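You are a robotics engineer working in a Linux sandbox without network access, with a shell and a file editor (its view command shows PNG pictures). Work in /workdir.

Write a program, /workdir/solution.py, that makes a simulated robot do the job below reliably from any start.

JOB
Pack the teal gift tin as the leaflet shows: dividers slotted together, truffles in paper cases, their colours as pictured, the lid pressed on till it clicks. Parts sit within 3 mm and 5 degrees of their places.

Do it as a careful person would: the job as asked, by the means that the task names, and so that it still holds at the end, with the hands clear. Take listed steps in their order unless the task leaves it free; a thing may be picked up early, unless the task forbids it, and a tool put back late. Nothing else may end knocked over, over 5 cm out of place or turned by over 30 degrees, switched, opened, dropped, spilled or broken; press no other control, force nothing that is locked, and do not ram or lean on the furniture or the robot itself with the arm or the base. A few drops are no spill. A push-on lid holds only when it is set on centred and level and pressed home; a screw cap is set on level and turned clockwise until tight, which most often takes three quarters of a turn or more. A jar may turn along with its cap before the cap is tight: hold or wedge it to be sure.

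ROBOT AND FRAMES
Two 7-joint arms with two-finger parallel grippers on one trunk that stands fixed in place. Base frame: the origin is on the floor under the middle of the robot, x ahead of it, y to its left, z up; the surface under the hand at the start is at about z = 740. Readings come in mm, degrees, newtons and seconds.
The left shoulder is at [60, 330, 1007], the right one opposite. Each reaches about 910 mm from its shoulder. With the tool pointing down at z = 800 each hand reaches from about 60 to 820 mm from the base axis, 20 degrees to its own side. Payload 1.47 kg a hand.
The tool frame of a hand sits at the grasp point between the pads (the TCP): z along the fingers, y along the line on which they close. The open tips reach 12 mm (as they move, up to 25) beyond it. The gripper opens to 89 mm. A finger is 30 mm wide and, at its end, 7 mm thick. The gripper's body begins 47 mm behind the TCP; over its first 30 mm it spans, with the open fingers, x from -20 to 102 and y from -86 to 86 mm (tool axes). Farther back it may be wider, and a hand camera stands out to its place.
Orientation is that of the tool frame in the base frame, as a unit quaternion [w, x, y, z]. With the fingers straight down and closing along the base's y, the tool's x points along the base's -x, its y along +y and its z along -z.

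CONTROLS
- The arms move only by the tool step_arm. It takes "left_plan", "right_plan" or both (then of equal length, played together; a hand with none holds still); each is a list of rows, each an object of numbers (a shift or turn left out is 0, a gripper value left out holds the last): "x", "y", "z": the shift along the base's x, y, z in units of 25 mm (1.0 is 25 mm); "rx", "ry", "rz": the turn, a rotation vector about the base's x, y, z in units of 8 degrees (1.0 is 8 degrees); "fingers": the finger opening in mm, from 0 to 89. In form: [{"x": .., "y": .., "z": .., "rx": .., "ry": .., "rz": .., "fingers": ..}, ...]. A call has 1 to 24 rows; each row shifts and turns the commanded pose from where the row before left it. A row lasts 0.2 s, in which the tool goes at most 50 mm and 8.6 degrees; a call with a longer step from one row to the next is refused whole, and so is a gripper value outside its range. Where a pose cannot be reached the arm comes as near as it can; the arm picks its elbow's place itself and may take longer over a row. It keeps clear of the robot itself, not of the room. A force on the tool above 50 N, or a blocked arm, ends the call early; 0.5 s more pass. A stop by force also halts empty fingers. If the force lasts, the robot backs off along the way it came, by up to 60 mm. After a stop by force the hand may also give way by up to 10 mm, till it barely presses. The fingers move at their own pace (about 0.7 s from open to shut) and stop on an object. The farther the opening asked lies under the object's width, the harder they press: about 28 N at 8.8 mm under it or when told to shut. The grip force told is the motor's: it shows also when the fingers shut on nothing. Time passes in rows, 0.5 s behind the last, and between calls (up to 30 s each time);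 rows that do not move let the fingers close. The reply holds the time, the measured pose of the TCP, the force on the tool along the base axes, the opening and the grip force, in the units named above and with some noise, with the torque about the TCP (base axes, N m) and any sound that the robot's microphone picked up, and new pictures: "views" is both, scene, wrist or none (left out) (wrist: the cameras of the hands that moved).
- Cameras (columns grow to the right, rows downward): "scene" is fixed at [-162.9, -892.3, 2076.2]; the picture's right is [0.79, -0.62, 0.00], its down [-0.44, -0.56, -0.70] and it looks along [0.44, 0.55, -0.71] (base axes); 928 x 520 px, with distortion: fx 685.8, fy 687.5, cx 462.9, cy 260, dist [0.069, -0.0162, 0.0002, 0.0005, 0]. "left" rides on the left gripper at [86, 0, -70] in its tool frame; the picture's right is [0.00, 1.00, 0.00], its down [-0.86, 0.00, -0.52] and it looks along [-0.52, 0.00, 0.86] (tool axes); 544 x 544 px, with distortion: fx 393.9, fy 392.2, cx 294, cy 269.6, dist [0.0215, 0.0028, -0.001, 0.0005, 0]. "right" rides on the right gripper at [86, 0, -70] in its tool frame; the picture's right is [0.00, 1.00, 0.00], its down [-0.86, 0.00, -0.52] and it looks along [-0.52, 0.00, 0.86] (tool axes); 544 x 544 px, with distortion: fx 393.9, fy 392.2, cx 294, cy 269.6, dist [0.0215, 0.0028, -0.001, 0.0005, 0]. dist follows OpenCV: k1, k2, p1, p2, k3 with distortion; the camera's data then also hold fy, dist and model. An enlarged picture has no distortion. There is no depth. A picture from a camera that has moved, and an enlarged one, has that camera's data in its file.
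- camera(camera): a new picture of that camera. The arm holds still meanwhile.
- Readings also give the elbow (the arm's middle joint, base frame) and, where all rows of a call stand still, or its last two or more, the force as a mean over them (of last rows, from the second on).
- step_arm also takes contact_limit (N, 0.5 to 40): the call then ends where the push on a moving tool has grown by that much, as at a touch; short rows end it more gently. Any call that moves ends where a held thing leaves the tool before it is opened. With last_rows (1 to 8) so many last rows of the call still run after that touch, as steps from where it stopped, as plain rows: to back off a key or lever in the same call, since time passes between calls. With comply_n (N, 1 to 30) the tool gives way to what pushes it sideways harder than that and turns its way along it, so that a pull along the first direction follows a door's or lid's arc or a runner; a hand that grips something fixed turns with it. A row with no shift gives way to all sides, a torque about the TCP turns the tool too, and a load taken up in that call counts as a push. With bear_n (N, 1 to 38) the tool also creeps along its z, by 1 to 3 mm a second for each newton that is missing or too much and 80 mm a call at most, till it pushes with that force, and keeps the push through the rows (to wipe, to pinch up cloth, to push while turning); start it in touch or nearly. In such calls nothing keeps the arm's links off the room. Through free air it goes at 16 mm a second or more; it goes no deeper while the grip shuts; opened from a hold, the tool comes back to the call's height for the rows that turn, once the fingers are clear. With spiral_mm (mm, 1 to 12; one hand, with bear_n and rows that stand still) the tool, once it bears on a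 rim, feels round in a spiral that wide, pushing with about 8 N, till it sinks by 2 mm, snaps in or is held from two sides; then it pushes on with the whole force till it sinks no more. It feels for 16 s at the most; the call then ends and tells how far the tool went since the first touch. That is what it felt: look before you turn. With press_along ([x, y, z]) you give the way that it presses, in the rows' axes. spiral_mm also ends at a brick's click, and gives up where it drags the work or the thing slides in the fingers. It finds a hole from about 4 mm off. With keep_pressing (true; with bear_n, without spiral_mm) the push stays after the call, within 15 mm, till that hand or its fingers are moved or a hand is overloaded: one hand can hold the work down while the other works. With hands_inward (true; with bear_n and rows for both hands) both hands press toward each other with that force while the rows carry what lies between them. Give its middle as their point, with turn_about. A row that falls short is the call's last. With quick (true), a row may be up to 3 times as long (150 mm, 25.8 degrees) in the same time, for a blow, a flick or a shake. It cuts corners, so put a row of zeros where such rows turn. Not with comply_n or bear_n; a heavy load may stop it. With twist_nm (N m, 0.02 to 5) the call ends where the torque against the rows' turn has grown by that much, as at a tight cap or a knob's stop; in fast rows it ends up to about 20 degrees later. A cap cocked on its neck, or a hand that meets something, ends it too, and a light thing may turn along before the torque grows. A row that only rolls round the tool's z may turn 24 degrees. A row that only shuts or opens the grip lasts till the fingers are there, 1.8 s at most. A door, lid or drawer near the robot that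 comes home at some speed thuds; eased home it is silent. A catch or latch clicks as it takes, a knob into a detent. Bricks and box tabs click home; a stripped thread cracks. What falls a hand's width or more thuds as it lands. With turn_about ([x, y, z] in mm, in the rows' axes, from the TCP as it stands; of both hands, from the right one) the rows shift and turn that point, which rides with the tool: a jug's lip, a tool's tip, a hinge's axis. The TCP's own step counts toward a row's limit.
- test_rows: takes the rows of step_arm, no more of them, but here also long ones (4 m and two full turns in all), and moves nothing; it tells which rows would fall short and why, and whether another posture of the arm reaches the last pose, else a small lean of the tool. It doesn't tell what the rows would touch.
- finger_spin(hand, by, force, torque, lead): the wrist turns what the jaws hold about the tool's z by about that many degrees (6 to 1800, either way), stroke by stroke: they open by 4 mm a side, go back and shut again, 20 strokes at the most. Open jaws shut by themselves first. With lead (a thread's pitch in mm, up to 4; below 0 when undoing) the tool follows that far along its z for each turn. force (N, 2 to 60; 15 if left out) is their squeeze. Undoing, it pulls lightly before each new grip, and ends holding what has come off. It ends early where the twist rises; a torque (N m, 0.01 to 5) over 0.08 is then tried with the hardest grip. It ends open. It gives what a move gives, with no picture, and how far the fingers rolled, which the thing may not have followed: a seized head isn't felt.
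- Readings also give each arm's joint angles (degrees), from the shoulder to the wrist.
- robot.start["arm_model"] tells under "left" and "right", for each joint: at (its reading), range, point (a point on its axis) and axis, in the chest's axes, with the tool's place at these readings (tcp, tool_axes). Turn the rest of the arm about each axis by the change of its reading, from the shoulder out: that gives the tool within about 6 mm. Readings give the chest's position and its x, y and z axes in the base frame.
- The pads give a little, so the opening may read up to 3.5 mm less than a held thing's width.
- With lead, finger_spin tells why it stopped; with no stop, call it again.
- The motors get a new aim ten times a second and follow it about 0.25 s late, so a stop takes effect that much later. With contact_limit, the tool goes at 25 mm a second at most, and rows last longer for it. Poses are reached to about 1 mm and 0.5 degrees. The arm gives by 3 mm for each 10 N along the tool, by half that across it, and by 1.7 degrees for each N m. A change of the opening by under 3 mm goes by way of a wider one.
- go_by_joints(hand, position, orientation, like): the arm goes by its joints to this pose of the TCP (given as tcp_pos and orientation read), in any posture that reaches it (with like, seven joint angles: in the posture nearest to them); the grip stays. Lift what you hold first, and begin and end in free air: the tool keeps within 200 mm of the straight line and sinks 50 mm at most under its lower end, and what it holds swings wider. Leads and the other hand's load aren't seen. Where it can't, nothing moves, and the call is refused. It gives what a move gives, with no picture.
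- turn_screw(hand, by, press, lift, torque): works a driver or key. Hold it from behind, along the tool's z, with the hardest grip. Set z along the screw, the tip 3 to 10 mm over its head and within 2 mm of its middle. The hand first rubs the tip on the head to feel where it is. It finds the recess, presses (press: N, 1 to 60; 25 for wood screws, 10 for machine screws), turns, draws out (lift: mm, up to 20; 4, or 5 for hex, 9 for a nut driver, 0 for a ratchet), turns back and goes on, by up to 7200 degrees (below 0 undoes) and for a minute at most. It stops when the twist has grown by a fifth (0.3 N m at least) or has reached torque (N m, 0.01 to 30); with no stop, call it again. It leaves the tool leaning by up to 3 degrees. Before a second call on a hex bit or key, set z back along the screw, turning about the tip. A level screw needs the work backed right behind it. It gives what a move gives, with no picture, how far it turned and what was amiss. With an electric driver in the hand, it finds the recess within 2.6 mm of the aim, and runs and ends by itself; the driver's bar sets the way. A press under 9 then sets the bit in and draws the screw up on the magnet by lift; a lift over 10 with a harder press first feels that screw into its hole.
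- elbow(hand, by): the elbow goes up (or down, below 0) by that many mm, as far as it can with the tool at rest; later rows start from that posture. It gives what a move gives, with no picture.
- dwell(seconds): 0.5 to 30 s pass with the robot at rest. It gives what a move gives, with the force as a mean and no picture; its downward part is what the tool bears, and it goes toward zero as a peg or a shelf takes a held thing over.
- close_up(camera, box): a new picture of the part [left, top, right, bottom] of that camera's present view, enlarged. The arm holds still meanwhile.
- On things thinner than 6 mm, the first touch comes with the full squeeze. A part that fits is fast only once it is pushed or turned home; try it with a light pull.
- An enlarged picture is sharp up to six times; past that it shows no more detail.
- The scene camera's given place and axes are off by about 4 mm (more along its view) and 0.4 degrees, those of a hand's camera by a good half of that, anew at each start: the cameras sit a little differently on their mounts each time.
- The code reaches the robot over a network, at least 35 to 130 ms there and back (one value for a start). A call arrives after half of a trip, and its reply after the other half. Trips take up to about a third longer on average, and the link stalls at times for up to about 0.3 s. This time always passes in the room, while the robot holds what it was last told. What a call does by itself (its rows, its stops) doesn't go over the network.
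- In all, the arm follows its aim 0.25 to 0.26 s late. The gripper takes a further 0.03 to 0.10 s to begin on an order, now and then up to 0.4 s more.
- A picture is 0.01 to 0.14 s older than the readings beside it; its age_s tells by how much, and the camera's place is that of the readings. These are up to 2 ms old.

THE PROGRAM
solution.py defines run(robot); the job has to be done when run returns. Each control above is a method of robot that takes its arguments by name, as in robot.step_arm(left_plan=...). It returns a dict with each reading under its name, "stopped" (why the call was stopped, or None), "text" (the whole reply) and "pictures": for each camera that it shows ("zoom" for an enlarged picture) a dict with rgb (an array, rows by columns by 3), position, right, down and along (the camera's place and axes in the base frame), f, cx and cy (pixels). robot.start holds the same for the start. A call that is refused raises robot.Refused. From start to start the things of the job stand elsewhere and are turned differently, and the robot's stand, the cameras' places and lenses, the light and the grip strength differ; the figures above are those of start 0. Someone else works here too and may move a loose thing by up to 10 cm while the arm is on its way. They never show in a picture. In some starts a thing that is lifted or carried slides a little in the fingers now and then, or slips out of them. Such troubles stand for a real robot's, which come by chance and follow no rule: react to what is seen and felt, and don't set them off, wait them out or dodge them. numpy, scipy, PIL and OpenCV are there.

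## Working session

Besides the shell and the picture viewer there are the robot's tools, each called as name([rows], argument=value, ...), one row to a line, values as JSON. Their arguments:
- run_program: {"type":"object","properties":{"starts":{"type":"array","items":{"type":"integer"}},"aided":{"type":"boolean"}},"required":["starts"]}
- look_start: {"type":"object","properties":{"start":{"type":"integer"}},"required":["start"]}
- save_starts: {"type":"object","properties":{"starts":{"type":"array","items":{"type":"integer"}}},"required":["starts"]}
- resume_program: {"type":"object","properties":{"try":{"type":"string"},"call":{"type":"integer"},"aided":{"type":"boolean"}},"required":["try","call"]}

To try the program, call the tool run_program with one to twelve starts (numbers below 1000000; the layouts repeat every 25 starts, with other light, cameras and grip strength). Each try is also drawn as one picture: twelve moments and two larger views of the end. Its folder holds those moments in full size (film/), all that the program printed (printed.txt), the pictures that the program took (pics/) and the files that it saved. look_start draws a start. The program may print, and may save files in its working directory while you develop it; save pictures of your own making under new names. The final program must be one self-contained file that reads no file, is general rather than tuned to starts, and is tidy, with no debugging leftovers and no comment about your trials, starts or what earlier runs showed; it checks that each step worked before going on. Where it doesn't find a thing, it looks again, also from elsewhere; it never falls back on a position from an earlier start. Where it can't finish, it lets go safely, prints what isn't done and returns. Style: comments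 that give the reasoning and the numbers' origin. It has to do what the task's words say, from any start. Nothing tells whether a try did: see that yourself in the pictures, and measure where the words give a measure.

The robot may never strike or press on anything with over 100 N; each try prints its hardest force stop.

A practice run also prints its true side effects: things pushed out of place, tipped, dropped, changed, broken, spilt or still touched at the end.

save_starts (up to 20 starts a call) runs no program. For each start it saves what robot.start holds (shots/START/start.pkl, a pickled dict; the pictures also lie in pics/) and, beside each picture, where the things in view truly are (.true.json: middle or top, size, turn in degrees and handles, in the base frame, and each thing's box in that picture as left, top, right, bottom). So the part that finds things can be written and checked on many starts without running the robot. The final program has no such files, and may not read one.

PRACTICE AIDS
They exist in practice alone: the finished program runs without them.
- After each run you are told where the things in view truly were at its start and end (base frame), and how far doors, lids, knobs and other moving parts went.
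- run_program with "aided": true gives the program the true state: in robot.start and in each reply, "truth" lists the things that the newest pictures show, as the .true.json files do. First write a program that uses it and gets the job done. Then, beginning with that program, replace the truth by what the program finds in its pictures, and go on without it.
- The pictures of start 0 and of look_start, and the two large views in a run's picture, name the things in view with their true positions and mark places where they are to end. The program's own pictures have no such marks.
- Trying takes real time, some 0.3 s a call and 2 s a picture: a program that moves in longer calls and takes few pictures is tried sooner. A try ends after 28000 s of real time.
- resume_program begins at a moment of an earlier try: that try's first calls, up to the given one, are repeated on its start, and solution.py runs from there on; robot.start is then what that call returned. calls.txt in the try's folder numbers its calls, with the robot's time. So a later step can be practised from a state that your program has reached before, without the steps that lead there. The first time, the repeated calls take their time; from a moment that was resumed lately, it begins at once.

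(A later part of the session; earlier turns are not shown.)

```bash
cd /workdir; cat src/d_things.py
```

```text
# Heights in the base frame and the parts' sizes (mm), measured with the hand cameras and by touch.
COUNTER, BOARD, DISH = 739.5, 753.5, 759.
TIN_FLOOR, TIN_RIM = 6., 45.                # over the tin's foot
CARD_HEIGHT, CARD_THICK = 26., 1.8
LONG, SHORT = 155., 103.
CASE_FOOT, CASE_FLOOR, CASE_RIM = 13.5, 14.2, 20.7      # radii
CASE_HEIGHT = 19.
TRUFFLE, TRUFFLE_STANDS = 16.2, 15.3        # its radius, and its middle over its flat foot
TRUFFLE_SEAT = 16.7                         # its middle over the foot of its case
LID_TOP, KNOB_TOP = 12.5, 34.               # over the edge of the lid's skirt
LID_SEAT = 33.5                             # that edge over the tin's foot, when the lid is home

# Fingertips travel at this height: a part hangs up to 24 mm under them, and the tin is the tallest thing.
CLEAR = BOARD + TIN_RIM + 36
CAMERA_SLANT = 31.2                         # degrees between a hand camera's view and the fingers

# Each camera is balanced so that the board has this colour; the dish and the counter are then grey.
WOOD = np.array([179., 147., 105.])


def ramp(value, zero, one):
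    return np.clip((value - zero) / (one - zero), 0, 1)


def plum(r, g, b):
    """Free of light and shade: cases 0.15, grey 0, wood -0.14, card and gold -0.21 or less, pistachio -0.7."""
    return np.log(r * b / g ** 2)


def green_lead(r, g, b):
    return g - r


def cocoa(r, g, b):
    return plum(r + 12, g + 12, b + 12) + 0.25 * np.log((r + 12) / (g + 12)) - 0.06 * np.log(g + 25)


def gilt(r, g, b):
    return np.log(g) - 2 * plum(r + 15, g + 15, b + 15)


def colour(r, g, b):
    return np.dstack([np.log(g + 25), 2.5 * np.log((r + 25) / (g + 25)), 2.5 * np.log((b + 25) / (g + 25))])


def light(r, g, b):
    return np.log(g + 15)


def shade(r, g, b):
    return -light(r, g, b)


def nutty(r, g, b):
    return -plum(r + 12, g + 12, b + 12)


def teal(r, g, b):
    return ramp(np.log(g / r), 0.16, 0.32) * (b > 0.65 * g)


def brown(r, g, b):
    """Cases, dark truffles and the holder, also where they mirror a lamp."""
    reddish = np.maximum(ramp(np.log(r / g), 0.05, 0.12), ramp(plum(r, g, b), 0.03, 0.08))
    return ramp(plum(r, g, b), -0.08, -0.02) * reddish * ramp(g, 135, 105)


def wood(r, g, b):
    return ramp(np.log(r / g), 0.05, 0.09) * ramp(np.log(r / b), 0.12, 0.2) * ramp(g, 60, 80) * (1 - brown(r, g, b))


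def ground(r, g, b):
    """The board or the grey counter; the dish and the leaflet's paper are brighter."""
    return np.maximum(wood(r, g, b), ramp(np.abs(np.log(r / b)) + np.abs(np.log(r / g)), 0.25, 0.15) * ramp(g, 175, 150))


def card(r, g, b):
    return ramp(np.log(r / g), 0.16, 0.12) * ramp(np.log(r / g), -0.05, -0.01) * ramp(np.log(g / b), 0.1, 0.18)


def white_balance(picture):
    pixels = picture['rgb'][::4, ::4].reshape(-1, 3) + 1.
    r, g, b = pixels.T
    wooden = (r > 1.1 * g) & (g > 1.25 * b) & (g > np.median(g))
    if wooden.mean() < 0.02:
        raise Trouble('the board is not in view')
    return WOOD / np.median(pixels[wooden], 0)


def level(view, kind, near, z, half, step, unseen=0.):
    """A signal as it would lie on a level square at height z, and that square's points."""
    points = grid([near[0], near[1], z], half, step)
    return np.where(view.sees(points), view.at(kind, points), unseen), points


def edge_map(view, points, seen=True):
    """A function that tells how plainly an edge lies across a direction at each point of a grid, from -1 to 1."""
    image, seen = view.at(colour, points), view.sees(points) & seen
    dy, dx = (ndimage.gaussian_filter(image, (0.8, 0.8, 0), order=order) for order in ((1, 0, 0), (0, 1, 0)))

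    def across(way):
        change, rest = (np.linalg.norm(c * dx + s * dy, axis=-1) for c, s in (way[:2], (-way[1], way[0])))
        return np.tanh((change - rest) / 0.025) * seen
    return across


def ridges(view, near, z, half, step):
    """Thin bright yellowish lines: the cards' top edges and the lid's gold frame."""
    points = grid([near[0], near[1], z], half, step)
    size = 2 * int(3.5 / step) + 1
    image = cv2.morphologyEx(view.at(gilt, points), cv2.MORPH_TOPHAT, np.ones((size, size), np.uint8))
    return np.where(view.sees(points), ramp(image, 0.04, 0.2), 0.3), points


# The tin. Its frame lies under the middle of its foot, with x along its length.

def tin_outline(eye, empty=False):
    """The rim is a 3 mm bead. Its outer side shows, but where the teal wall lies behind that, its inner side."""
    rim = rectangle(79.5, 53.5, TIN_RIM - 1.5, corner=8)
    beyond = np.sum((eye - rim[:, :3]) * rim[:, 6:9], 1)
    rim = np.vstack([rim[beyond < 0], inward(rim[beyond > 30])])
    side = unit(np.cross(rim[:, 3:6], rim[:, :3] - eye))
    rim[:, :3] += 1.5 * side * np.sign(np.sum(side * rim[:, 6:9], 1))[:, None]
    if empty:
        floor = rectangle(75.5, 49.5, TIN_FLOOR, corner=8)
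        rim = np.vstack([rim, inward(floor[np.sum((eye - floor[:, :3]) * floor[:, 6:9], 1) < -25])])
    return [(rim, green_lead, 12)]


def spot_tin(view, near, half):
    image, points = level(view, teal, near, BOARD + TIN_RIM, half + 90, 2., unseen=0.3)
    marks = [(rectangle(79, 53, 0), 1), (rectangle(86, 60, 0), -0.5), (rectangle(97, 71, 0), -0.25),
             (rectangle(40, 14, 0), -0.25)]
    _, pose = search(image - 0.3, points, marks, range(-90, 90, 3), half)
    # Till it is calibrated a camera may be 7 mm off along its view, so the height is left free in the fit.
    pose, share = fit([view], tin_outline, Pose(pose.p - TIN_RIM * UP, pose.R), [9, 9, 7, 0, 0, 5], [6, 3, 1.5])
    return pose.shifted((BOARD - pose.p[2]) * UP), share


# The dividers. A card's frame lies in its middle, with x along its length and z toward its top edge.

def top_edge(length):
    strip = rectangle(length / 2 - 2, CARD_THICK / 2 + 0.25, CARD_HEIGHT / 2, spacing=1.)     # blur widens it
    return lambda eye: [(strip, gilt, 0.05)]


def spot_holder(view, near, half):
    """The dividers' holder is a dark block of 68 by 96 by 12 mm; the cards run along its x."""
    image, points = level(view, brown, near, BOARD + 12, half + 60, 2., unseen=0.3)
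    marks = [(rectangle(30, 44, 0), 0.5), (rectangle(20, 22, 0), 0.5), (rectangle(42, 56, 0), -1)]
    return search(image - 0.3, points, marks, range(-90, 90, 3), half)


def spot_standing(view, near, length, half, yaws):
    """A card that stands with its middle about `near`."""
    image, points = ridges(view, near, near[2] + CARD_HEIGHT / 2, half + length / 2 + 12, 0.8)
    line = segment([-length / 2, 0, 0], [length / 2, 0, 0], UP, 0.8)
    past = np.vstack([segment([s * (length / 2 + 1), 0, 0], [s * (length / 2 + 10), 0, 0], UP, 0.8) for s in (1, -1)])
    score, pose = search(image, points, [(line, 1), (past, -0.3)], yaws, half)
    pose, share = fit([view], top_edge(length), Pose(pose.p - CARD_HEIGHT / 2 * UP, pose.R), [0.5, 2, 0, 0, 0, 2], [1.5, 2])
    return pose, min(score, 2 * share)      # a card that leans shows its face as well, which spoils the fit


def card_face(length):
    """The long edges, ends and slots of a card's face, in a frame with y toward its top edge.

    Slots are 2.5 mm wide: two run down from the long card's top edge, one up from the short card's bottom edge.
    """
    x, y = length / 2, CARD_HEIGHT / 2
    slots, way = ((-26, 26), 1) if length == LONG else ((0,), -1)
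    return [np.vstack(parts) for parts in (
        [segment([3 - x, s * y, 0], [x - 3, s * y, 0], [0, s, 0], 1.) for s in (1, -1)],
        [segment([s * x, 3 - y, 0], [s * x, y - 3, 0], [s, 0, 0], 0.8) for s in (1, -1)],
        [segment([at + s * 1.25, way, 0], [at + s * 1.25, way * 10, 0], [-s, 0, 0], 0.8) for at in slots for s in (1, -1)])]


def spot_face(view, expected, length, half, turns, hidden=None):
    """A card that may be `half` mm off and turned by one of `turns` in the plane where it is expected."""
    face = Pose([0, np.sign(expected.into(view.camera.p)[1]) * CARD_THICK / 2, 0], turn([90, 0, 0]))
    plane, points, parts = expected @ face, grid([0, 0, 0], length / 2 + half + 5, 0.8), card_face(length)
    edges = edge_map(view, plane.out(points), True if hidden is None else ~hidden(plane.out(points)))
    _, found = search(edges, points, list(zip(parts, (0.5, 0.3, 0.2))), turns, half)
    samples = np.vstack(parts)
    if hidden is not None:
        samples = samples[~hidden((plane @ found).out(samples[:, :3]))]
    pose, share = fit([view], lambda eye: [(samples, colour, 0.05)], plane @ found, [1.5, 1.5, 0, 0, 0, 1.5], [1., 1.])
    return pose @ face.inverse(), share


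def spot_lying(view, near, half):
    """Where cards may lie: patches of their colour that are wider than a standing card looks."""
    image, points = level(view, card, near, BOARD + 8, half, 2.)
    return peaks(cv2.GaussianBlur(cv2.erode(image, np.ones((6, 6), np.uint8)), (0, 0), 10), points, 0.1, 40)


def fit_fallen(views, middle, length):
    """A card that has fallen: flat, on the holder, or propped up by an end or an edge. Its slots tell its top."""
    edges, ends, slots = card_face(length)
    image, points = level(views[0], card, middle, BOARD + 8, length / 2 + 70, 1.5)
    marks = [(rectangle(length / 2 - 4, y, 0), 0.5) for y in (3, 8)] + [(rectangle(length / 2 + 5, 18, 0), -0.5)]
    _, flat = search(image, points, marks, range(-90, 90, 3), 50)
    face, share = LEVEL, 0.
    for lean in ([0, 0, 0], [0, 25, 0], [0, -25, 0], [50, 0, 0], [-50, 0, 0]):
        for z in (BOARD - 6, BOARD + 6, BOARD + 20):
            start = Pose(views[0].on_level(views[0].project(flat.p), z)[0], flat.R @ turn(lean))
            found = fit(views, lambda eye: [(np.vstack([edges, ends, ends]), gilt, 0.05)], start, [8, 8, 8, 15, 15, 5], [8, 5, 3, 1.5])
            if found[1] > share + 0.02:
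                face, share = found

    def slotted(way):
        inside, beside = (views[0].at(colour, way.out(slots[:, :3] + side * slots[:, 6:9])) for side in (1.25, -3))
        return np.linalg.norm(inside - beside, axis=1).mean()
    face = max(face, face.nudged([0, 0, 0, 0, 0, 180]), key=slotted)
    return face.nudged([0, 0, -CARD_THICK / 2, -90, 0, 0]), share


def spot_held(view, expected, length, holder):
    """A card that another hand pinches. It can only have slid and turned in the plane between the pads."""
    def hidden(points):
        return (np.abs(holder.into(points)[..., 0]) < 19) & (holder.into(points)[..., 2] < tip_length(0) + 5)
    return spot_face(view, expected, length, 20, np.arange(-30, 30.1, 1.), hidden)


# The paper cases. A case's frame lies under the middle of its foot, with z toward its mouth.

def case_outline(eye):
    foot, rim = circle(CASE_FOOT), circle(CASE_RIM, CASE_HEIGHT)
    wall = unit(rim[:, :3] - foot[:, :3])
    normal = np.cross(foot[:, 3:6], wall)
    facing = np.sum(normal * (eye - foot[:, :3]), 1)
    parts = [rim[(facing > 0) != (eye[2] > CASE_HEIGHT)], foot[(facing > 0) != (eye[2] < 0)]]
    for i in np.flatnonzero(facing * np.roll(facing, 1) < 0):
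        i -= abs(facing[i - 1]) < abs(facing[i])
        parts.append(segment(foot[i, :3], rim[i, :3], normal[i]))
    samples = np.vstack(parts)
    samples[:, 6:9] = samples[:, :3] - CASE_HEIGHT / 2 * UP
    # Through the mouth the floor shows as a pale disc. Its edge is crisp, whereas the pleated rim is a zigzag.
    disc = circle(CASE_FLOOR, 1.)
    at_mouth = disc[:, :3] + (eye - disc[:, :3]) * CASE_HEIGHT / max(eye[2], 1e-3)
    disc = disc[np.linalg.norm(at_mouth[:, :2], axis=1) < CASE_RIM - 2.5]
    return [(samples, cocoa, 0.03)] + [(disc, colour, 0.08)] * (len(disc) > 0)


def spot_cases(view, near, half):
    image, points = level(view, brown, near, BOARD + 10, half + 30, 2.)
    score = match(image, 2., [(circle(5), 0.3), (circle(11), 0.4), (circle(15), 0.3), (circle(28), -1)])
    clear = match(level(view, ground, near, BOARD, half + 30, 2., unseen=1.)[0], 2., [(circle(28), 1)])
    return peaks(cv2.GaussianBlur(score * ramp(clear, 0.15, 0.6), (0, 0), 1), points, 0.4, 16)


def fit_case(views, middle, grounds=(BOARD, COUNTER)):
    """Try the case upright, then mouth down and lying every way round; a lying case's middle is 16 mm up."""
    standing = [(tilt, 0, ground + CASE_HEIGHT / 2) for tilt in (0, 180) for ground in grounds]
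    lying = [(tilt, yaw, np.mean(grounds) + 16) for tilt in (40, 72) for yaw in range(0, 360, 45)]
    best = (LEVEL, 0.)
    for ways, loose in ((standing, 0), (lying, 1)):
        for tilt, yaw, z in ways:
            R = yawed(yaw) @ turn([0, tilt, 0])
            p = views[0].on_level(views[0].project(middle), z)[0] - R[:, 2] * CASE_HEIGHT / 2
            slack = [5, 5, 5 * loose, 20 * loose, 20 * loose, 0]
            pose, share = fit(views, case_outline, Pose(p, R), slack, [7, 4, 3])
            if share > best[1] + 0.05 * (tilt > 0) and (pose.tilt > 25 or not loose):
                best = (pose, share)
        if best[1] > 0.8 and best[0].tilt < 1:
            break
    return best


# The truffles are balls with a flat foot; a truffle's frame lies in its middle.

def truffle_outline(eye):
    ring, R = circle(TRUFFLE, TRUFFLE ** 2 / np.linalg.norm(eye)), swing_between(UP, unit(eye))
    return [((ring.reshape(-1, 3) @ R.T).reshape(-1, 9), colour, 0.05)]


def flavour(view, p):
    """What the ball at p is, from its colour."""
    r, g, b = np.median(view.sample(view.rgb, view.project(p + np.vstack([circle(4), circle(9)])[:, :3])), 0)
    if plum(r, g, b) < -0.42 and g > 0.98 * r:
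        return 'pistachio'
    if g < 100 and plum(r, g, b) > -0.03 and r > 1.05 * g:
        return 'dark'
    return 'coconut' if g > 120 and b > 0.78 * r else None


def roundness(view, near, radius, half, step):
    """How plainly a level circle shows round each point within `half` mm, and those points."""
    points, rim = grid(near, half + radius + 4, step), int((radius + 4) / step)
    score = match(edge_map(view, points), step, [(sample[None], 1 / 24) for sample in circle(radius, n=24)])
    return score[rim:-rim, rim:-rim], points[rim:-rim, rim:-rim]


def spot_truffles(view, near, half):
    """A coconut truffle hardly differs from the dish in colour, so all are sought by their round edges."""
    return [(mark, p, flavour(view, p)) for mark, p in peaks(*roundness(view, near, TRUFFLE, half, 1.5), 0.6, 18)]


def best_ring(view, kind, near, radius, half):
    """The middle of the level circle across which a signal drops best all round."""
    points, around = grid(near, half, 0.4).reshape(-1, 1, 3), circle(1, n=72)[:, :3]
    drop = view.at(kind, points + (radius - 0.9) * around) - view.at(kind, points + (radius + 0.9) * around)
    return points[np.tanh(drop / 0.12).mean(1).argmax(), 0]


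def spot_filling(view, floor):
    """The flavour of the truffle in a cell, its middle and the middle of its case's rim; None without a truffle.

    An empty case is as round and brown as a dark truffle, but shows the disc of its floor without a break.
    """
    ball, points = roundness(view, floor + TRUFFLE_SEAT * UP, TRUFFLE, 8, 0.6)
    kind = flavour(view, points.reshape(-1, 3)[ball.argmax()])
    if kind and ball.max() > 0.7 and roundness(view, floor + UP, CASE_FLOOR, 8, 0.6)[0].max() < 0.97:
        signal = {'dark': shade, 'coconut': light, 'pistachio': nutty}[kind]
        middle = best_ring(view, signal, floor + TRUFFLE_SEAT * UP, TRUFFLE - 0.3, 7)
        return kind, middle, best_ring(view, cocoa, middle + (CASE_HEIGHT - TRUFFLE_SEAT) * UP, CASE_RIM + 0.6, 3.2)


# The lid is clear, and shows by the gold frame on its top. Its frame lies under the middle of its skirt.

FRAME = [73.8, 47.8, 1.6]


def lid_outline(eye):
    x, y, half_width = FRAME
    return [(np.vstack([rectangle(x + half_width, y + half_width, LID_TOP, corner=6),
                        inward(rectangle(x - half_width, y - half_width, LID_TOP, corner=3))]), gilt, 0.05)]


def spot_lid(view, near, z, half):
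    image, points = ridges(view, near, z + LID_TOP, half + 90, 1.5)
    marks = [(rectangle(*FRAME[:2], 0), 1), (rectangle(FRAME[0] + 6, FRAME[1] + 6, 0), -0.5)]
    _, pose = search(image, points, marks, range(-90, 90, 2), half)
    return fit([view], lid_outline, Pose(pose.p - LID_TOP * UP, pose.R), [4, 4, 0, 0, 0, 3], [3, 1.5])
```

```bash
cd /workdir; cat src/h_cases.py src/i_truffles.py src/j_lid.py
```

```text
def upright_tool(hand, table, p, pitch=0.):
    """Tool axes in line with the tin, so that the fingers clear a cell's sides, most outward first."""
    return [tool(yaw, pitch) for yaw in hand.outward(p, table.tin.yaw + np.arange(0, 360, 90))]


class Case:
    """A step: a paper case goes into a cell. There is no room round it, so the fingers spread inside it."""

    DEPTH = 15.5                            # fingertips over its foot; at 13 mm even shut fingers may wedge in the cone
    SPREAD = 14.                            # they meet the wall at an opening of about 8 mm, and then flex
    DROP = 3.5                              # let go on the floor, a case is dragged along by one finger in its pleats

    def __init__(self, table, name, cell):
        self.table, self.name, self.cell = table, name, cell
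        self.case, self.limit, self.filling = None, 1.4, None

    @property
    def seat(self):
        return self.table.tin.out(self.cell)

    def done(self, view):
        seat, self.case = self.seat, None
        self.filling = spot_filling(view, seat) if self.table.truffles_begun else None
        if self.filling:
            return True
        if view.at(brown, seat + circle(17, 12)[:, :3]).mean() > 0.3:
            self.case, _ = fit_case([view], seat + CASE_HEIGHT / 2 * UP, seat[2:])
        if self.case is not None and self.case.tilt < 1 and np.linalg.norm((self.case.p - seat)[:2]) < self.limit:
            self.limit = max(self.limit, 2.1)
            return True
        return False

    def work(self):
        if self.case is None:
            self.put(self.take())
        elif self.case.tilt < 1:
            self.centre(self.table.station(self.table.busy))
        else:
            raise Trouble('a case lies tipped in its cell')

    def examine(self, p):
        """One picture settles an upright case; for a tipped one a second is taken from the side."""
        table = self.table
        hand = table.station(table.left if table.left.distance(p) < table.left.span else table.nearest(p)[0])
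        hover = raised(at_tips(p, upright_tool(hand, table, p)[0]))
        if hand.reaches(hover):
            hand.travel(hover, fingers=0)
            views = [hand.look(p, 55)]
        else:
            views = [hand.look_down(p, 230, 55)]
        for _, middle in spot_cases(views[0], p, 20)[:1]:
            case, share = fit_case(views, middle)
            if case.tilt > 1 or share < 0.7:
                views.append(hand.look_down(middle, 230, 45, aside=50))
                case, share = fit_case(views, middle)
            if share > 0.5:
                return hand, case

    def take(self):
        for _ in range(4):
            hand, case = self.table.find('paper case', spot_cases, self.examine)
            grasp = at_tips(case.p + self.DEPTH * UP, upright_tool(hand, self.table, case.p)[0])
            if case.tilt < 1 and hand.reaches(grasp, raised(grasp)):
                self.spread(hand, grasp)
                hand.lift(0)
                return hand
            self.fetch(hand, case)
        raise Trouble('the case will not stand up')

    def spread(self, hand, grasp):
        hand.travel(raised(grasp), fingers=0)
        if hand.approach(grasp, CASE_HEIGHT - self.DEPTH + 3, touch=2) > 2.5:
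            raise Trouble('the fingers met the rim')
        hand.grip(self.SPREAD)

    def fetch(self, hand, case):
        """Take a far or tipped case by its rim from outside and stand it on the board.

        The hand pitches about the line between the pads: from 55 degrees with the camera on top to -15, where
        the camera nears the table. A case left within 45 degrees of upright falls on its foot.
        """
        axis, rim = case.R[:, 2], case.out([0, 0, CASE_HEIGHT - 1])
        lying = 25 < case.tilt < 155
        floor = self.table.ground(rim)
        options = []
        for yaw in (heading(-axis), heading(axis)) if lying else (hand.chain.azimuth(rim),):
            lean = np.degrees(np.arctan2(axis @ yawed(yaw)[:, 0], axis[2])) if case.tilt < 155 else -180
            for pitch in range(0, 56, 5):
                R, after = tool(yaw, pitch), np.clip(pitch + lean, -15, 55)
                tips = rim + 7 * R[:, 2]
                tips[2] = max(tips[2], floor + 2 + 16 * np.sin(np.radians(pitch)))
                grasp = at_tips(tips, R, 40)
                if hand.reaches(grasp, raised(grasp), grasp.shifted(25 * UP)):
                    options.append((abs(lean - after + pitch) + 0.6 * pitch, grasp, yaw, after))
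        if not options:
            raise Trouble('a case is out of reach')
        _, grasp, yaw, after = min(options, key=lambda option: option[0])
        spot = self.table.free_spot(hand, rim)
        hand.travel(raised(grasp), fingers=56)
        if hand.approach(grasp, 22, touch=2) > 6:
            raise Trouble('the fingers did not get round the case')
        next((opening for opening in (38, 35, 32, 29) if hand.grip(opening) > opening + 0.8), None)
        held = hand.pose.inverse() @ case
        hand.lift(54)
        down = Pose([0, 0, 0], tool(hand.chain.azimuth(spot), after))
        outline = (down @ held).out(np.vstack([circle(CASE_FOOT), circle(CASE_RIM, CASE_HEIGHT)])[:, :3])
        down = down.shifted(spot - np.r_[outline.mean(0)[:2], outline[:, 2].min() - 1])
        hand.travel(raised(down))
        hand.approach(down, touch=1.5)
        hand.release()
        self.table.leads.setdefault('paper case', []).insert(0, (1., spot + 10 * UP))

    def put(self, hand):
        for _ in range(4):
            R = upright_tool(hand, self.table, self.seat)[0]
            hand.travel(raised(at_tips(self.seat, R)))
            if self.table.follow_tin(hand)[0]:
                R = upright_tool(hand, self.table, self.seat)[0]
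                if hand.approach(at_tips(self.seat + (self.DEPTH + self.DROP) * UP, R), 5, touch=2) < 4:
                    hand.release()
                    return
        raise Trouble('the case will not go in')

    def centre(self, hand):
        self.limit += 0.3
        off = self.case.p - self.seat
        R = upright_tool(hand, self.table, self.seat)[0]
        hand.travel(raised(at_tips(self.seat + off, R)), fingers=0)
        if self.table.follow_tin(hand)[0]:
            self.spread(hand, at_tips(self.seat + off + self.DEPTH * UP, R))
            hand.shift(self.DROP * UP)
            hand.approach(at_tips(self.seat + (self.DEPTH + self.DROP) * UP, R), 0, touch=2)
            hand.release(0)
def pitched_grasps(hand, point, opening, yaw=None):
    """Grasps at a point with the fingers as upright as the arm's reach allows."""
    outward = hand.chain.azimuth(point)
    twist = turn([0, 0, 0 if yaw is None else outward - yaw])
    grasps = (at_tips(point, tool(outward, pitch) @ twist, opening) for pitch in range(0, 42, 3))
    return (grasp for grasp in grasps if hand.reaches(grasp, raised(grasp), grasp.shifted(20 * UP)))


class Truffle:
    """A step: a truffle goes into a case. The fingers don't fit into the case, so it is let go just over it.

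    The pads flick a truffle as they spring back, and it rolls; least so from the lightest grip on its very middle.
    """

    WIDTH, SQUEEZE = 31., 0.8               # the opening on a truffle, and how much less is asked: some 1.5 N
    PAST_MIDDLE = 0.7                       # so far the fingertips reach round it
    LET_GO = 35.                            # from 36 mm the fingers would push the cell's sides
    CAP = 14.                               # the opening that rests on its top and leaves the fingers room to move

    def __init__(self, table, name, case, kind):
        self.table, self.name, self.case, self.kind = table, name, case, kind
        self.limit, self.misses = 1.75, 0

    @property
    def seat(self):
        return self.case.seat + TRUFFLE_SEAT * UP

    @property
    def offsets(self):
        """How far the truffle and its case are off the middle of the cell."""
        return (np.array(self.case.filling[1:]) - self.seat) * [1, 1, 0]

    def done(self, view):
        if self.case.filling and self.case.filling[0] == self.kind and np.linalg.norm(self.offsets, axis=1).max() < self.limit:
            self.limit = 2.7
            return True
        return False

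    def work(self):
        self.table.truffles_begun = True
        if not self.case.filling:
            self.put(*self.take(*self.table.find(self.kind + ' truffle', self.leads, self.examine)))
        elif self.case.filling[0] == self.kind:
            self.nudge(self.table.station(self.table.busy))
        else:
            raise Trouble('a truffle of another colour has fallen into its case')

    def leads(self, view, near, half):
        """The leaflet behind the board shows truffles too."""
        return [(score, p) for score, p, kind in spot_truffles(view, np.r_[near[:2], DISH + TRUFFLE_STANDS], half)
                if kind == self.kind and not self.table.on_leaflet(p)]

    def locate(self, views, p, half):
        """With two pictures the height is found as well, for a truffle that has rolled off the dish."""
        finds = [find for find in spot_truffles(views[-1], p, half) if find[2] == self.kind]
        if finds:
            middle = min(finds, key=lambda find: np.linalg.norm(find[1] - p))[1]
            truffle, share = fit(views, truffle_outline, Pose(middle, np.eye(3)), [5, 5, 8 * len(views[1:]), 0, 0, 0], [7, 4, 3, 3])
            return truffle.p if share > 0.4 else None

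    def examine(self, p):
        table = self.table
        hand = table.station(table.right if table.right.distance(p) < 780 else table.left)
        views = [hand.look_down(p, 210, 60)]
        p = self.locate(views, p, 35)
        if p is None:
            return None
        p = views[0].on_level(views[0].project(p), table.ground(p) + TRUFFLE_STANDS)[0]
        grasp = self.grasp(hand, p, [other for _, other, _ in spot_truffles(views[0], p, 60) if np.linalg.norm(other - p) > 20])
        hand.travel(raised(grasp), fingers=46)
        views.append(hand.look(p, 55))
        p = self.locate(views, p, 12)
        if p is not None:
            ground = min((COUNTER, BOARD, DISH, BOARD + LID_TOP), key=lambda z: abs(z + TRUFFLE_STANDS - p[2]))
            if abs(ground + TRUFFLE_STANDS - p[2]) < 2.5:
                p[2] = ground + TRUFFLE_STANDS
            return hand, p, grasp.R

    def grasp(self, hand, p, others):
        """The way round in which the open fingers have room beside the tin and the other truffles."""
        fingers = np.array([[x, y, 0] for x in (-16, 0, 16) for y in (-30, -23, 23, 30)])
        options = []
        for aside in range(-90, 90, 15):
            yaw = hand.chain.azimuth(p) + aside
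            points = p + fingers @ yawed(yaw).T
            room = min([self.table.off_tin(points).min(), 4] + [np.linalg.norm(points - other, axis=1).min() - TRUFFLE for other in others])
            options.append((room - abs(wrap(aside - 60 * self.misses, 180)) / 45, yaw))
        for _, yaw in sorted(options, reverse=True):
            for grasp in pitched_grasps(hand, p, self.WIDTH, yaw):
                return grasp
        raise Trouble('the truffle is out of reach')

    def take(self, hand, p, R):
        """A first pinch tells the truffle's width between these facets, so that the second can be light."""
        grasp = at_tips(p + self.PAST_MIDDLE * R[:, 2], R, self.WIDTH)
        if hand.approach(grasp, 18) < 2.5:
            hand.settle(grasp.p)
            hand.grip(self.WIDTH - 2.5)
        width = hand.width
        if not -1.7 < width - self.WIDTH < 2.5:
            self.misses += 1
            hand.release(46)
            raise Trouble('the fingers missed the truffle')
        hand.grip(width + 4)
        hand.grip(width - self.SQUEEZE)
        held = hand.pose.into(p) * [1, 0, 1]
        hand.lift(self.LET_GO)
        return hand, held

    def goal(self, hand, held, lean):
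        """The fingers close along the tin. They go down to the case's rim in a middle cell, but at an end wall they
        thicken 8 mm from their tips, and stay that much under the tin's rim."""
        yaws = hand.outward(self.seat, self.table.tin.yaw + np.array([90, -90]))
        R = turn(lean) @ tool(yaws[0])
        tips = TIN_RIM - 7 if abs(self.case.cell[0]) > 1 else TIN_FLOOR + CASE_HEIGHT + 1.8
        tips += BOARD + 16 * np.sin(np.radians(np.linalg.norm(lean)))
        pose = Pose(self.seat - R @ held, R)
        return pose.shifted((tips - pose.out([0, 0, tip_length(self.WIDTH)])[2]) * UP)

    def put(self, hand, held):
        lean = turn_of(swing_between(-UP, hand.aim.R[:, 2]))
        for point in self.table.way_round(hand.tips, self.case.cell):
            pose = raised(Pose(point, self.goal(hand, held, lean).R))
            if hand.reaches(pose):
                hand.travel(pose)
        for _ in range(4):
            hand.travel(raised(self.goal(hand, held, lean)))
            steady, _ = self.table.follow_tin(hand)
            goal = self.goal(hand, held, lean)
            if steady and hand.approach(goal, 3 + max(BOARD + TIN_RIM - 7 - goal.out([0, 0, 25])[2], 3), touch=2) < 3:
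                hand.settle(goal.p)
                hand.release()
                return
        raise Trouble('the truffle will not go in')

    def nudge(self, hand):
        """Rest both fingertips on the truffle's top, so that it can't roll, and draw it along with its case."""
        self.limit = min(self.limit + 0.2, 2.4)
        start, way = self.offsets[0], -self.offsets.mean(0)
        R = tool(hand.outward(self.seat, heading(way) + np.array([90, -90]))[0])
        hand.travel(raised(at_tips(self.seat + start, R)), fingers=self.CAP)
        if self.table.follow_tin(hand)[0]:
            hand.approach(at_tips(self.seat + start + 14.3 * UP, R, self.CAP), 5, touch=1.5, beyond=2)
            hand.move(hand.aim, bear=2.5)
            hand.shift(way + 0.5 * unit(way), step=1, bear=2.5)
            hand.shift(15 * UP, step=5)
class Lid:
    """The last step: the lid is taken by its knob, set on level and pressed till it clicks."""

    name = 'the lid'
    PRESS = 28.                             # N; it clicks at about 18

    def __init__(self, table):
        self.table, self.lid, self.clicks, self.presses = table, None, None, 0

    @property
    def seat(self):
        return self.table.tin @ Pose(LID_SEAT * UP, np.eye(3))

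    def heard(self):
        return sum(hand.clicks for hand in self.table.hands)

    def covers(self, view):
        """Whether the lid is on the tin; it is not looked for there before it has been taken up."""
        self.lid = None
        if self.clicks is not None:
            lid, share = spot_lid(view, self.seat.p, self.seat.p[2], 20)
            self.lid = lid if share > 0.5 else None
        return self.lid is not None

    def centred(self):
        return np.linalg.norm(self.lid.p - self.seat.p) < 2.5 and abs(wrap(self.lid.yaw - self.seat.yaw, 180)) < 2

    def done(self, view):
        return self.covers(view) and self.centred() and self.heard() > self.clicks

    def work(self):
        if self.lid is not None and self.centred() and self.presses < 2:
            self.press(self.table.station(self.table.busy))
        elif self.lid is not None:
            self.put(*self.take(self.table.station(self.table.busy), self.lid))
        else:
            self.put(*self.take(*self.table.find('lid', lids, self.examine, keep=True)))

    def examine(self, p):
        hand = self.table.station(self.table.nearest(p)[0])
        lid, share = spot_lid(hand.look_down(p, 250, 135), p, BOARD, 30)
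        if share > 0.5:
            return hand, lid

    def take(self, hand, lid):
        grasp = next(pitched_grasps(hand, lid.out([0, 0, KNOB_TOP - 11]), 22), None)
        if grasp is None:
            raise Trouble('the lid is out of reach')
        hand.travel(raised(grasp), fingers=40)
        if hand.approach(grasp, 16) < 3:
            hand.grip(0)
        if not 18 < hand.width < 25:
            hand.release(40)
            raise Trouble('the fingers missed the knob')
        held = hand.pose.inverse() @ lid
        self.clicks, self.presses = self.heard(), 0
        hand.lift(36)
        return hand, held

    def put(self, hand, held):
        for _ in range(5):
            def goal():
                return max((way @ held.inverse() for way in both_ways(self.seat)),
                           key=lambda pose: hand.chain.ease(pose.p, pose.R))
            hand.travel(goal().shifted(30 * UP))
            hand.check(hand.width > 18)
            steady, view = self.table.follow_tin(hand)
            lid, share = fit([view], lid_outline, hand.pose @ held, [3, 3, 3, 3, 3, 3], [5, 3, 1.5, 1.2])
            if share > 0.5:
                held = hand.pose.inverse() @ lid
            if steady:
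                hand.move(goal().shifted(20 * UP))
                missing = hand.approach(goal(), 14, touch=3)
                if missing < 4:
                    hand.shift(-14 * UP, step=2, touch=self.PRESS)
                    hand.release()
                    return
                hand.shift(15 * UP)
        raise Trouble('the lid will not go on')

    def press(self, hand):
        self.presses += 1
        knob = at_tips(self.seat.out([0, 0, KNOB_TOP]), tool(hand.chain.azimuth(self.seat.p)))
        hand.travel(raised(knob), fingers=0)
        if self.table.follow_tin(hand)[0]:
            hand.move(knob.shifted(-14 * UP), step=2, touch=self.PRESS + 4 * self.presses)
            hand.shift(15 * UP)
```

```bash
cd /workdir; cat dev/build.sh dev/log.py dev/x_drop.py dev/t_fall.py dev/summ.py dev/sub.py
```

```text
#!/bin/bash
# build.sh [final] [extra files]
cd /workdir
python3 - "$@" <<'P'
import sys,glob
parts=[open(f).read().strip('\n') for f in sorted(glob.glob('src/*.py'))]
s='\n\n\n'.join(parts)+'\n'
args=sys.argv[1:]
if 'final' not in args: s+=open('dev/log.py').read()+''.join(open(a).read() for a in args)
open('solution.py','w').write(s); compile(s,'solution.py','exec'); print(len(s.split('\n')),'lines')
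P
python3 -m pyflakes solution.py 2>/dev/null | head

# ---- dev logging (not part of the final program)
import pickle, traceback, os, functools
np.set_printoptions(suppress=True,precision=2,linewidth=200)
_L=open('log.txt','w'); _S=dict(n=0,t=0.,calls=0,truth={},depth=0)
def log(*a): print('%6.1f c%-4d'%(_S['t'],_S['calls'])+' '*_S['depth'],*a,file=_L,flush=True)
def fmt(x):
    if isinstance(x,Pose): return '<%.1f,%.1f,%.1f y%.1f t%.1f>'%(*x.p,x.yaw,min(x.tilt,180-x.tilt) if x.R[2,2]<0 else x.tilt)
    if isinstance(x,Hand): return x.name
    if isinstance(x,View): return 'v%03d'%getattr(x,'n',-1)
    if isinstance(x,(tuple,list)): return '('+' '.join(fmt(y) for y in x[:7])+')'
    if isinstance(x,(float,np.floating)): return '%.2f'%x
    if isinstance(x,np.ndarray): return str(x.round(1)) if x.size<7 else 'arr'
    if callable(x): return x.__name__
    if hasattr(x,'table'): return x.name
    if isinstance(x,Table): return ''
    return str(x)[:60]
def wrap_fn(owner,name,pre=False,post=None):
    f=getattr(owner,name) if owner else globals()[name]
    @functools.wraps(f)
    def g(*a,**k):
        if pre: log('>',name,*map(fmt,a)); _S['depth']+=1
        try: r=f(*a,**k)
        except Exception as e:
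            if pre: _S['depth']-=1; log('!',name,repr(e))
            raise
        if pre: _S['depth']-=1
        if not pre or r is not None or post: log('=',name,*([] if pre else map(fmt,a)),'->',fmt(r),post(*a) if post else '')
        return r
    setattr(owner,name,g) if owner else globals().__setitem__(name,g)
def rel_truth(table):
    T=_S['truth']; tin=[t for t in T if t['name']=='gift tin'] if T else []
    if not tin: return ''
    P=Pose(np.array(tin[0]['centre'])-[0,0,22.5],table.tin.R); out='TRUE tin %s y%s (est-true %s);'%(tin[0]['centre'],tin[0]['yaw'],(table.tin.p-P.p)[:2].round(1))
    for t in T:
        q=P.into(t['centre'])
        if t is not tin[0] and abs(q[0])<90 and abs(q[1])<64:
            if 'divider' in t['name']: out+=' %s%s y%d t%d'%(t['name'][0],q.round(0).astype(int),wrap(t['yaw']-P.yaw,90),t['tilt'])
            else: c=MIDDLES[np.argmin(np.linalg.norm(MIDDLES[:,:2]-q[:2],axis=1))]; out+=' %s%s%s'%(t['name'][:2],(q-c).round(0).astype(int),'t%d'%t['tilt'] if t['tilt'] else '')
    return out
def near_truth(p):
    if not _S['truth']: return ''
    t=min(_S['truth'],key=lambda t:np.linalg.norm(np.array(t['centre'])-p)); return 'TRUE %s %s y%s t%s'%(t['name'],t['centre'],t['yaw'],t['tilt'])
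class Spy:
    def __init__(s,r): s.r=r; s.start=r.start; s.Refused=r.Refused
    def __getattr__(s,n):
        f=getattr(s.r,n)
        def g(**k):
            try: r=f(**k)
            except s.Refused as e: log('* REFUSED',n,str(e)[:200]); raise
            _S['calls']+=1; _S['t']=r.get('time',_S['t'])
            if 'truth' in r: T=r['truth']; _S['truth']=T['things'] if isinstance(T,dict) else T
            for hn in ('left','right'):
                e=abs(r.get(hn+'_elbow',[0,0,0])[1])
                if e>425 and e>_S.get('e'+hn,0)+8 and _S['calls']>2: log('* ELBOW',hn,r[hn+'_elbow'],r[hn+'_joint angles'])
                if e: _S['e'+hn]=e
            if 'left the tool' in (r.get('stopped') or ''): log('* SLIP at',r['left_tcp_pos'],r['right_tcp_pos'])
            if n!='close_up' and (r['stopped'] and 'as was asked' not in r['stopped'] or 'heard' in r['text'] or 'short' in r['text'].split('truth')[0]):
                log('*',r['stopped'],[l[:200] for l in r['text'].split('\n') if ('heard' in l or 'short' in l) and not l.startswith('truth') and 'divider' not in l])
            return r
        return g
_look=Hand.look
def look(self,target=None,radius=None):
    v=_look(self,target,radius); _S['n']+=1; v.n=_S['n']
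    raw=np.clip((v.rgb-2)/self.balance+.5,0,255).astype(np.uint8)
    pickle.dump(dict(jpg=cv2.imencode('.jpg',raw[:,:,::-1],[cv2.IMWRITE_JPEG_QUALITY,97,cv2.IMWRITE_JPEG_SAMPLING_FACTOR,0x111111])[1],f=v.f,centre=v.centre,told=(v.told.p,v.told.R),mount=(self.mount.p,self.mount.R),hand=(v.hand.p,v.hand.R),opening=v.opening,balance=self.balance,truth=_S['truth'],name=self.name,tin=_S.get('table') and _S['table'].tin and (_S['table'].tin.p,_S['table'].tin.R)),open('v%03d.pkl'%v.n,'wb'))
    return v
Hand.look=look
_ti=Table.__init__
def ti(self,robot): _S['table']=self; _ti(self,robot)
Table.__init__=ti
for n in ('survey','find_tin','move_tin'): wrap_fn(Table,n,True,lambda t,*a:fmt(t.tin)+' v%d'%_S['n'])
wrap_fn(Table,'calibrate',True,lambda t,h:'%s %s %s eye %s '%(h.mount.p,turn_of(h.mount.R),fmt(t.tin),(h.pose@h.eye).p-camera_pose(_S['last']).p if 'last' in _S else '')+rel_truth(t))
wrap_fn(Table,'inspect',False,lambda t:rel_truth(t)); wrap_fn(Table,'follow_tin',False,lambda t,h:fmt(t.tin)+' '+near_truth(h.tips)); wrap_fn(Table,'free_spot'); wrap_fn(Table,'plan_tin')
wrap_fn(Hand,'approach',False,lambda h,g,*a:'err %s'%(h.pose.p-g.p)[:2].round(1)); wrap_fn(Hand,'grip',False,lambda h,o:'%.1fN'%h.reply[h.name+'_finger_force'])
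for n in ('spot_standing','spot_held','fit_case','spot_lid'): 
    def mk(n):
        f=globals()[n]
        def g(*a,**k):
            r=f(*a,**k)
            if (n!='spot_lid' or a[3]<100) and (_S['depth'] or n=='spot_lid'): log('=',n,fmt(a[0]),fmt(r),near_truth(r[0].p))
            return r
        globals()[n]=g
    mk(n)
for C in (Divider,Case,Truffle,Lid):
    for n in ('take','insert','press','straighten','fetch','centre','put','watch','nudge'):
        if hasattr(C,n) and (C,n)!=(Truffle,'watch'): wrap_fn(C,n,True)
wrap_fn(Truffle,'examine',False,lambda s,p:near_truth(p))
def quiet(C,post):
    f=C.done
    def g(s,v):
        r=f(s,v); txt='%s %s'%(r,post(s))
        if not r or not getattr(s,'_was',False): log('= done',s.name,fmt(v),txt)
        s._was=r; return r
    C.done=g
quiet(Case,lambda s:s.case and fmt((s.case.p-s.seat)[:2])+' t%d'%s.case.tilt); quiet(Divider,lambda s:s.card and 'skew %.1f flush %s'%(s.skew,s.flush)); quiet(Truffle,lambda s:s.case.filling and '%s %s'%(s.case.filling[0],s.offsets[:,:2].ravel().round(1))); quiet(Lid,lambda s:s.lid and fmt(s.lid))
_mv=Hand.move
def mv(h,goal,*a,**k):
    r=_mv(h,goal,*a,**k)
    if k.get('give') or (k.get('touch') or 0)>5: log('= push',h.name,'tips',fmt(h.tips),'short by %.1f'%(h.pose.p[2]-goal.p[2]))
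    return r
Hand.move=mv
_run=run
def run(robot):
    try: _run(Spy(robot))
    except Exception: log(traceback.format_exc()); print(traceback.format_exc()[-600:])
    print('t=%.0f calls=%d pics=%d'%(_S['t'],_S['calls'],_S['n']))

def _run(robot):
    table=Table(robot); steps=plan(table)
    rng=np.random.default_rng(int(abs(robot.start['left_tcp_pos'][0])*10))
    table.find_tin(); table.chart(); table.station(table.left); table.calibrate(table.left)
    class Done(Exception): pass
    def lift(h,release):
        u=rng.random(); 
        if u<.15: h.shift(10*UP,step=5); st='low'
        elif u<.5: h.shift(10*UP,step=5); z=rng.uniform(5,50); h.shift(z*UP,step=20); st='rise %.0f'%z
        else:
            h.shift(10*UP,step=5); h.rise(); f=rng.random()**2; d=(table.tin.p-h.aim.p)*[1,1,0]; n=max(1,int(f*np.linalg.norm(d)/40)); d=unit(d)*1.6
            rows=[dict(x=d[0],y=d[1]) for _ in range(n+1)]; rows[max(n-2,0)]['fingers']=7.; h.play(rows); h.aim=h.pose; st='travel %d'%n
        h.grip(7); log('DROP',st); raise Done
    Hand.lift=lift
    for d in steps[:3]:
        before=None
        try: d.take()
        except Done: pass
        except Trouble as t: log('trouble',t); continue
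        table.survey(); T={}
        for v in table.views: pass
        h=table.use(table.left); v=h.look_down(np.array([680,table.tin.p[1]*.3+190,BOARD]),400,300)
        cards=[t for t in _S['truth'] if 'divider' in t['name']]
        log('CARDS',v.n,'; '.join('%s %s y%d t%d'%(t['name'][0],t['centre'],t['yaw'],t['tilt']) for t in cards))
        for t in cards:
            if (t['tilt']>7 or abs(t['centre'][2]-771)>1.5) and not any(np.linalg.norm(np.array(t['centre'])-q)<3 for q in _S.setdefault('seen',[])):
                p=np.array(t['centre']); _S['seen'].append(p)
                a=h.look_down(p,250,120); b=h.look_down(p,250,120,aside=60); log('LOOK',a.n,b.n,t['name'][0],t['centre'],t['yaw'],t['tilt'])
exec(open('/workdir/dev/lib.py').read())
import re
ims=[]
for run in sorted(glob.glob('runs/%s_start*'%sys.argv[1])):
    L=open(run+'/log.txt').read()
    for m in re.finditer(r'LOOK (\d+) (\d+) (\w) (\[.*\]) (\S+) (\S+)',L):
        vs=[V(run,int(m[1])),V(run,int(m[2]))]; c=np.array(eval(m[4])); n=LONG if m[3]=='l' else SHORT
        leads=distinct([f for k in range(int(m[1])-6,int(m[1])-1) for v in [V(run,k)] for f in spot_lying(v,v.camera.p,260)],25)
        t=time.time(); P,sh=fit_fallen(vs,c+[10,-12,0],n); t=time.time()-t
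        sc,h=spot_holder(vs[0],c,30); st=spot_standing(vs[0],h.p+5.5*UP,n,42,h.yaw+np.arange(-6,6.1,.6))
        print(run[5:],m[1],m[3],m[4],m[5],m[6],'| err',(P.p-c).round(1),'yaw %.1f tilt %.1f sh %.2f %.1fs'%(P.yaw,P.tilt,sh,t),'top',P.R[:,2].round(1),'| holder %.2f stand %.2f'%(sc,st[1]),'| leads',[('%.2f'%s,int(np.linalg.norm((p-c)[:2]))) for s,p in leads][:5])
        im=np.clip(vs[0].rgb,0,255).astype(np.uint8).copy(); F=P.nudged([0,0,0,90,0,0])
        for u in vs[0].project(F.out(np.vstack(card_face(n))[:,:3])): cv2.circle(im,(int(round(u[0])),int(round(u[1]))),1,(255,0,255),-1)
        ims.append(im)
sheet(ims,4,'a',320)
import sys,glob,re,numpy as np
for run in sorted(glob.glob('/workdir/runs/%s_start*'%sys.argv[1]),key=lambda r:int(r.split('start')[1])):
    L=open(run+'/log.txt').read(); last=sorted(re.findall(r'= inspect.*',L),key=lambda l:l.count('['))
    if not last: print(run,'no inspect'); continue
    items=re.findall(r'(\w+)\[ *(-?\d+) +(-?\d+) +(-?\d+)\](?: y(-?\d+))?(?: ?t(\d+))?',last[-1].split(';')[-1])
    w={}
    for k,x,y,z,yaw,t in items:
        x,y=int(x),int(y); x=abs(x)-26 if k=='s' else x; k='tr' if k in('da','co','pi') else k
        o=w.setdefault(k,[0,0,0,0]); o[0]+=1; o[1]=max(o[1],np.hypot(x,y)); o[2]=max(o[2],int(t or 0)); o[3]=max(o[3],abs(int(yaw or 0)))
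    print(run[-11:].split('_')[-1],' '.join('%s%d:%.1f t%d y%d'%(k,*o) for k,o in w.items()),'|',' '.join('%s%d'%(k,L.count('> '+k)) for k in ('nudge','centre','straighten','fetch','survey','move_tin')),'snap',L.count('heard: snap'),'slip',L.count('SLIP'),'elbow',L.count('ELBOW'),'!',len(re.findall(r'c\d+ +! ',L)))
def sub(f,a,b):
    f='/workdir/src/'+[x for x in __import__('os').listdir('/workdir/src') if x.startswith(f)][0] if len(f)==1 else f
    s=open(f).read(); assert s.count(a)==1,(f,a[:60],s.count(a)); open(f,'w').write(s.replace(a,b))
```

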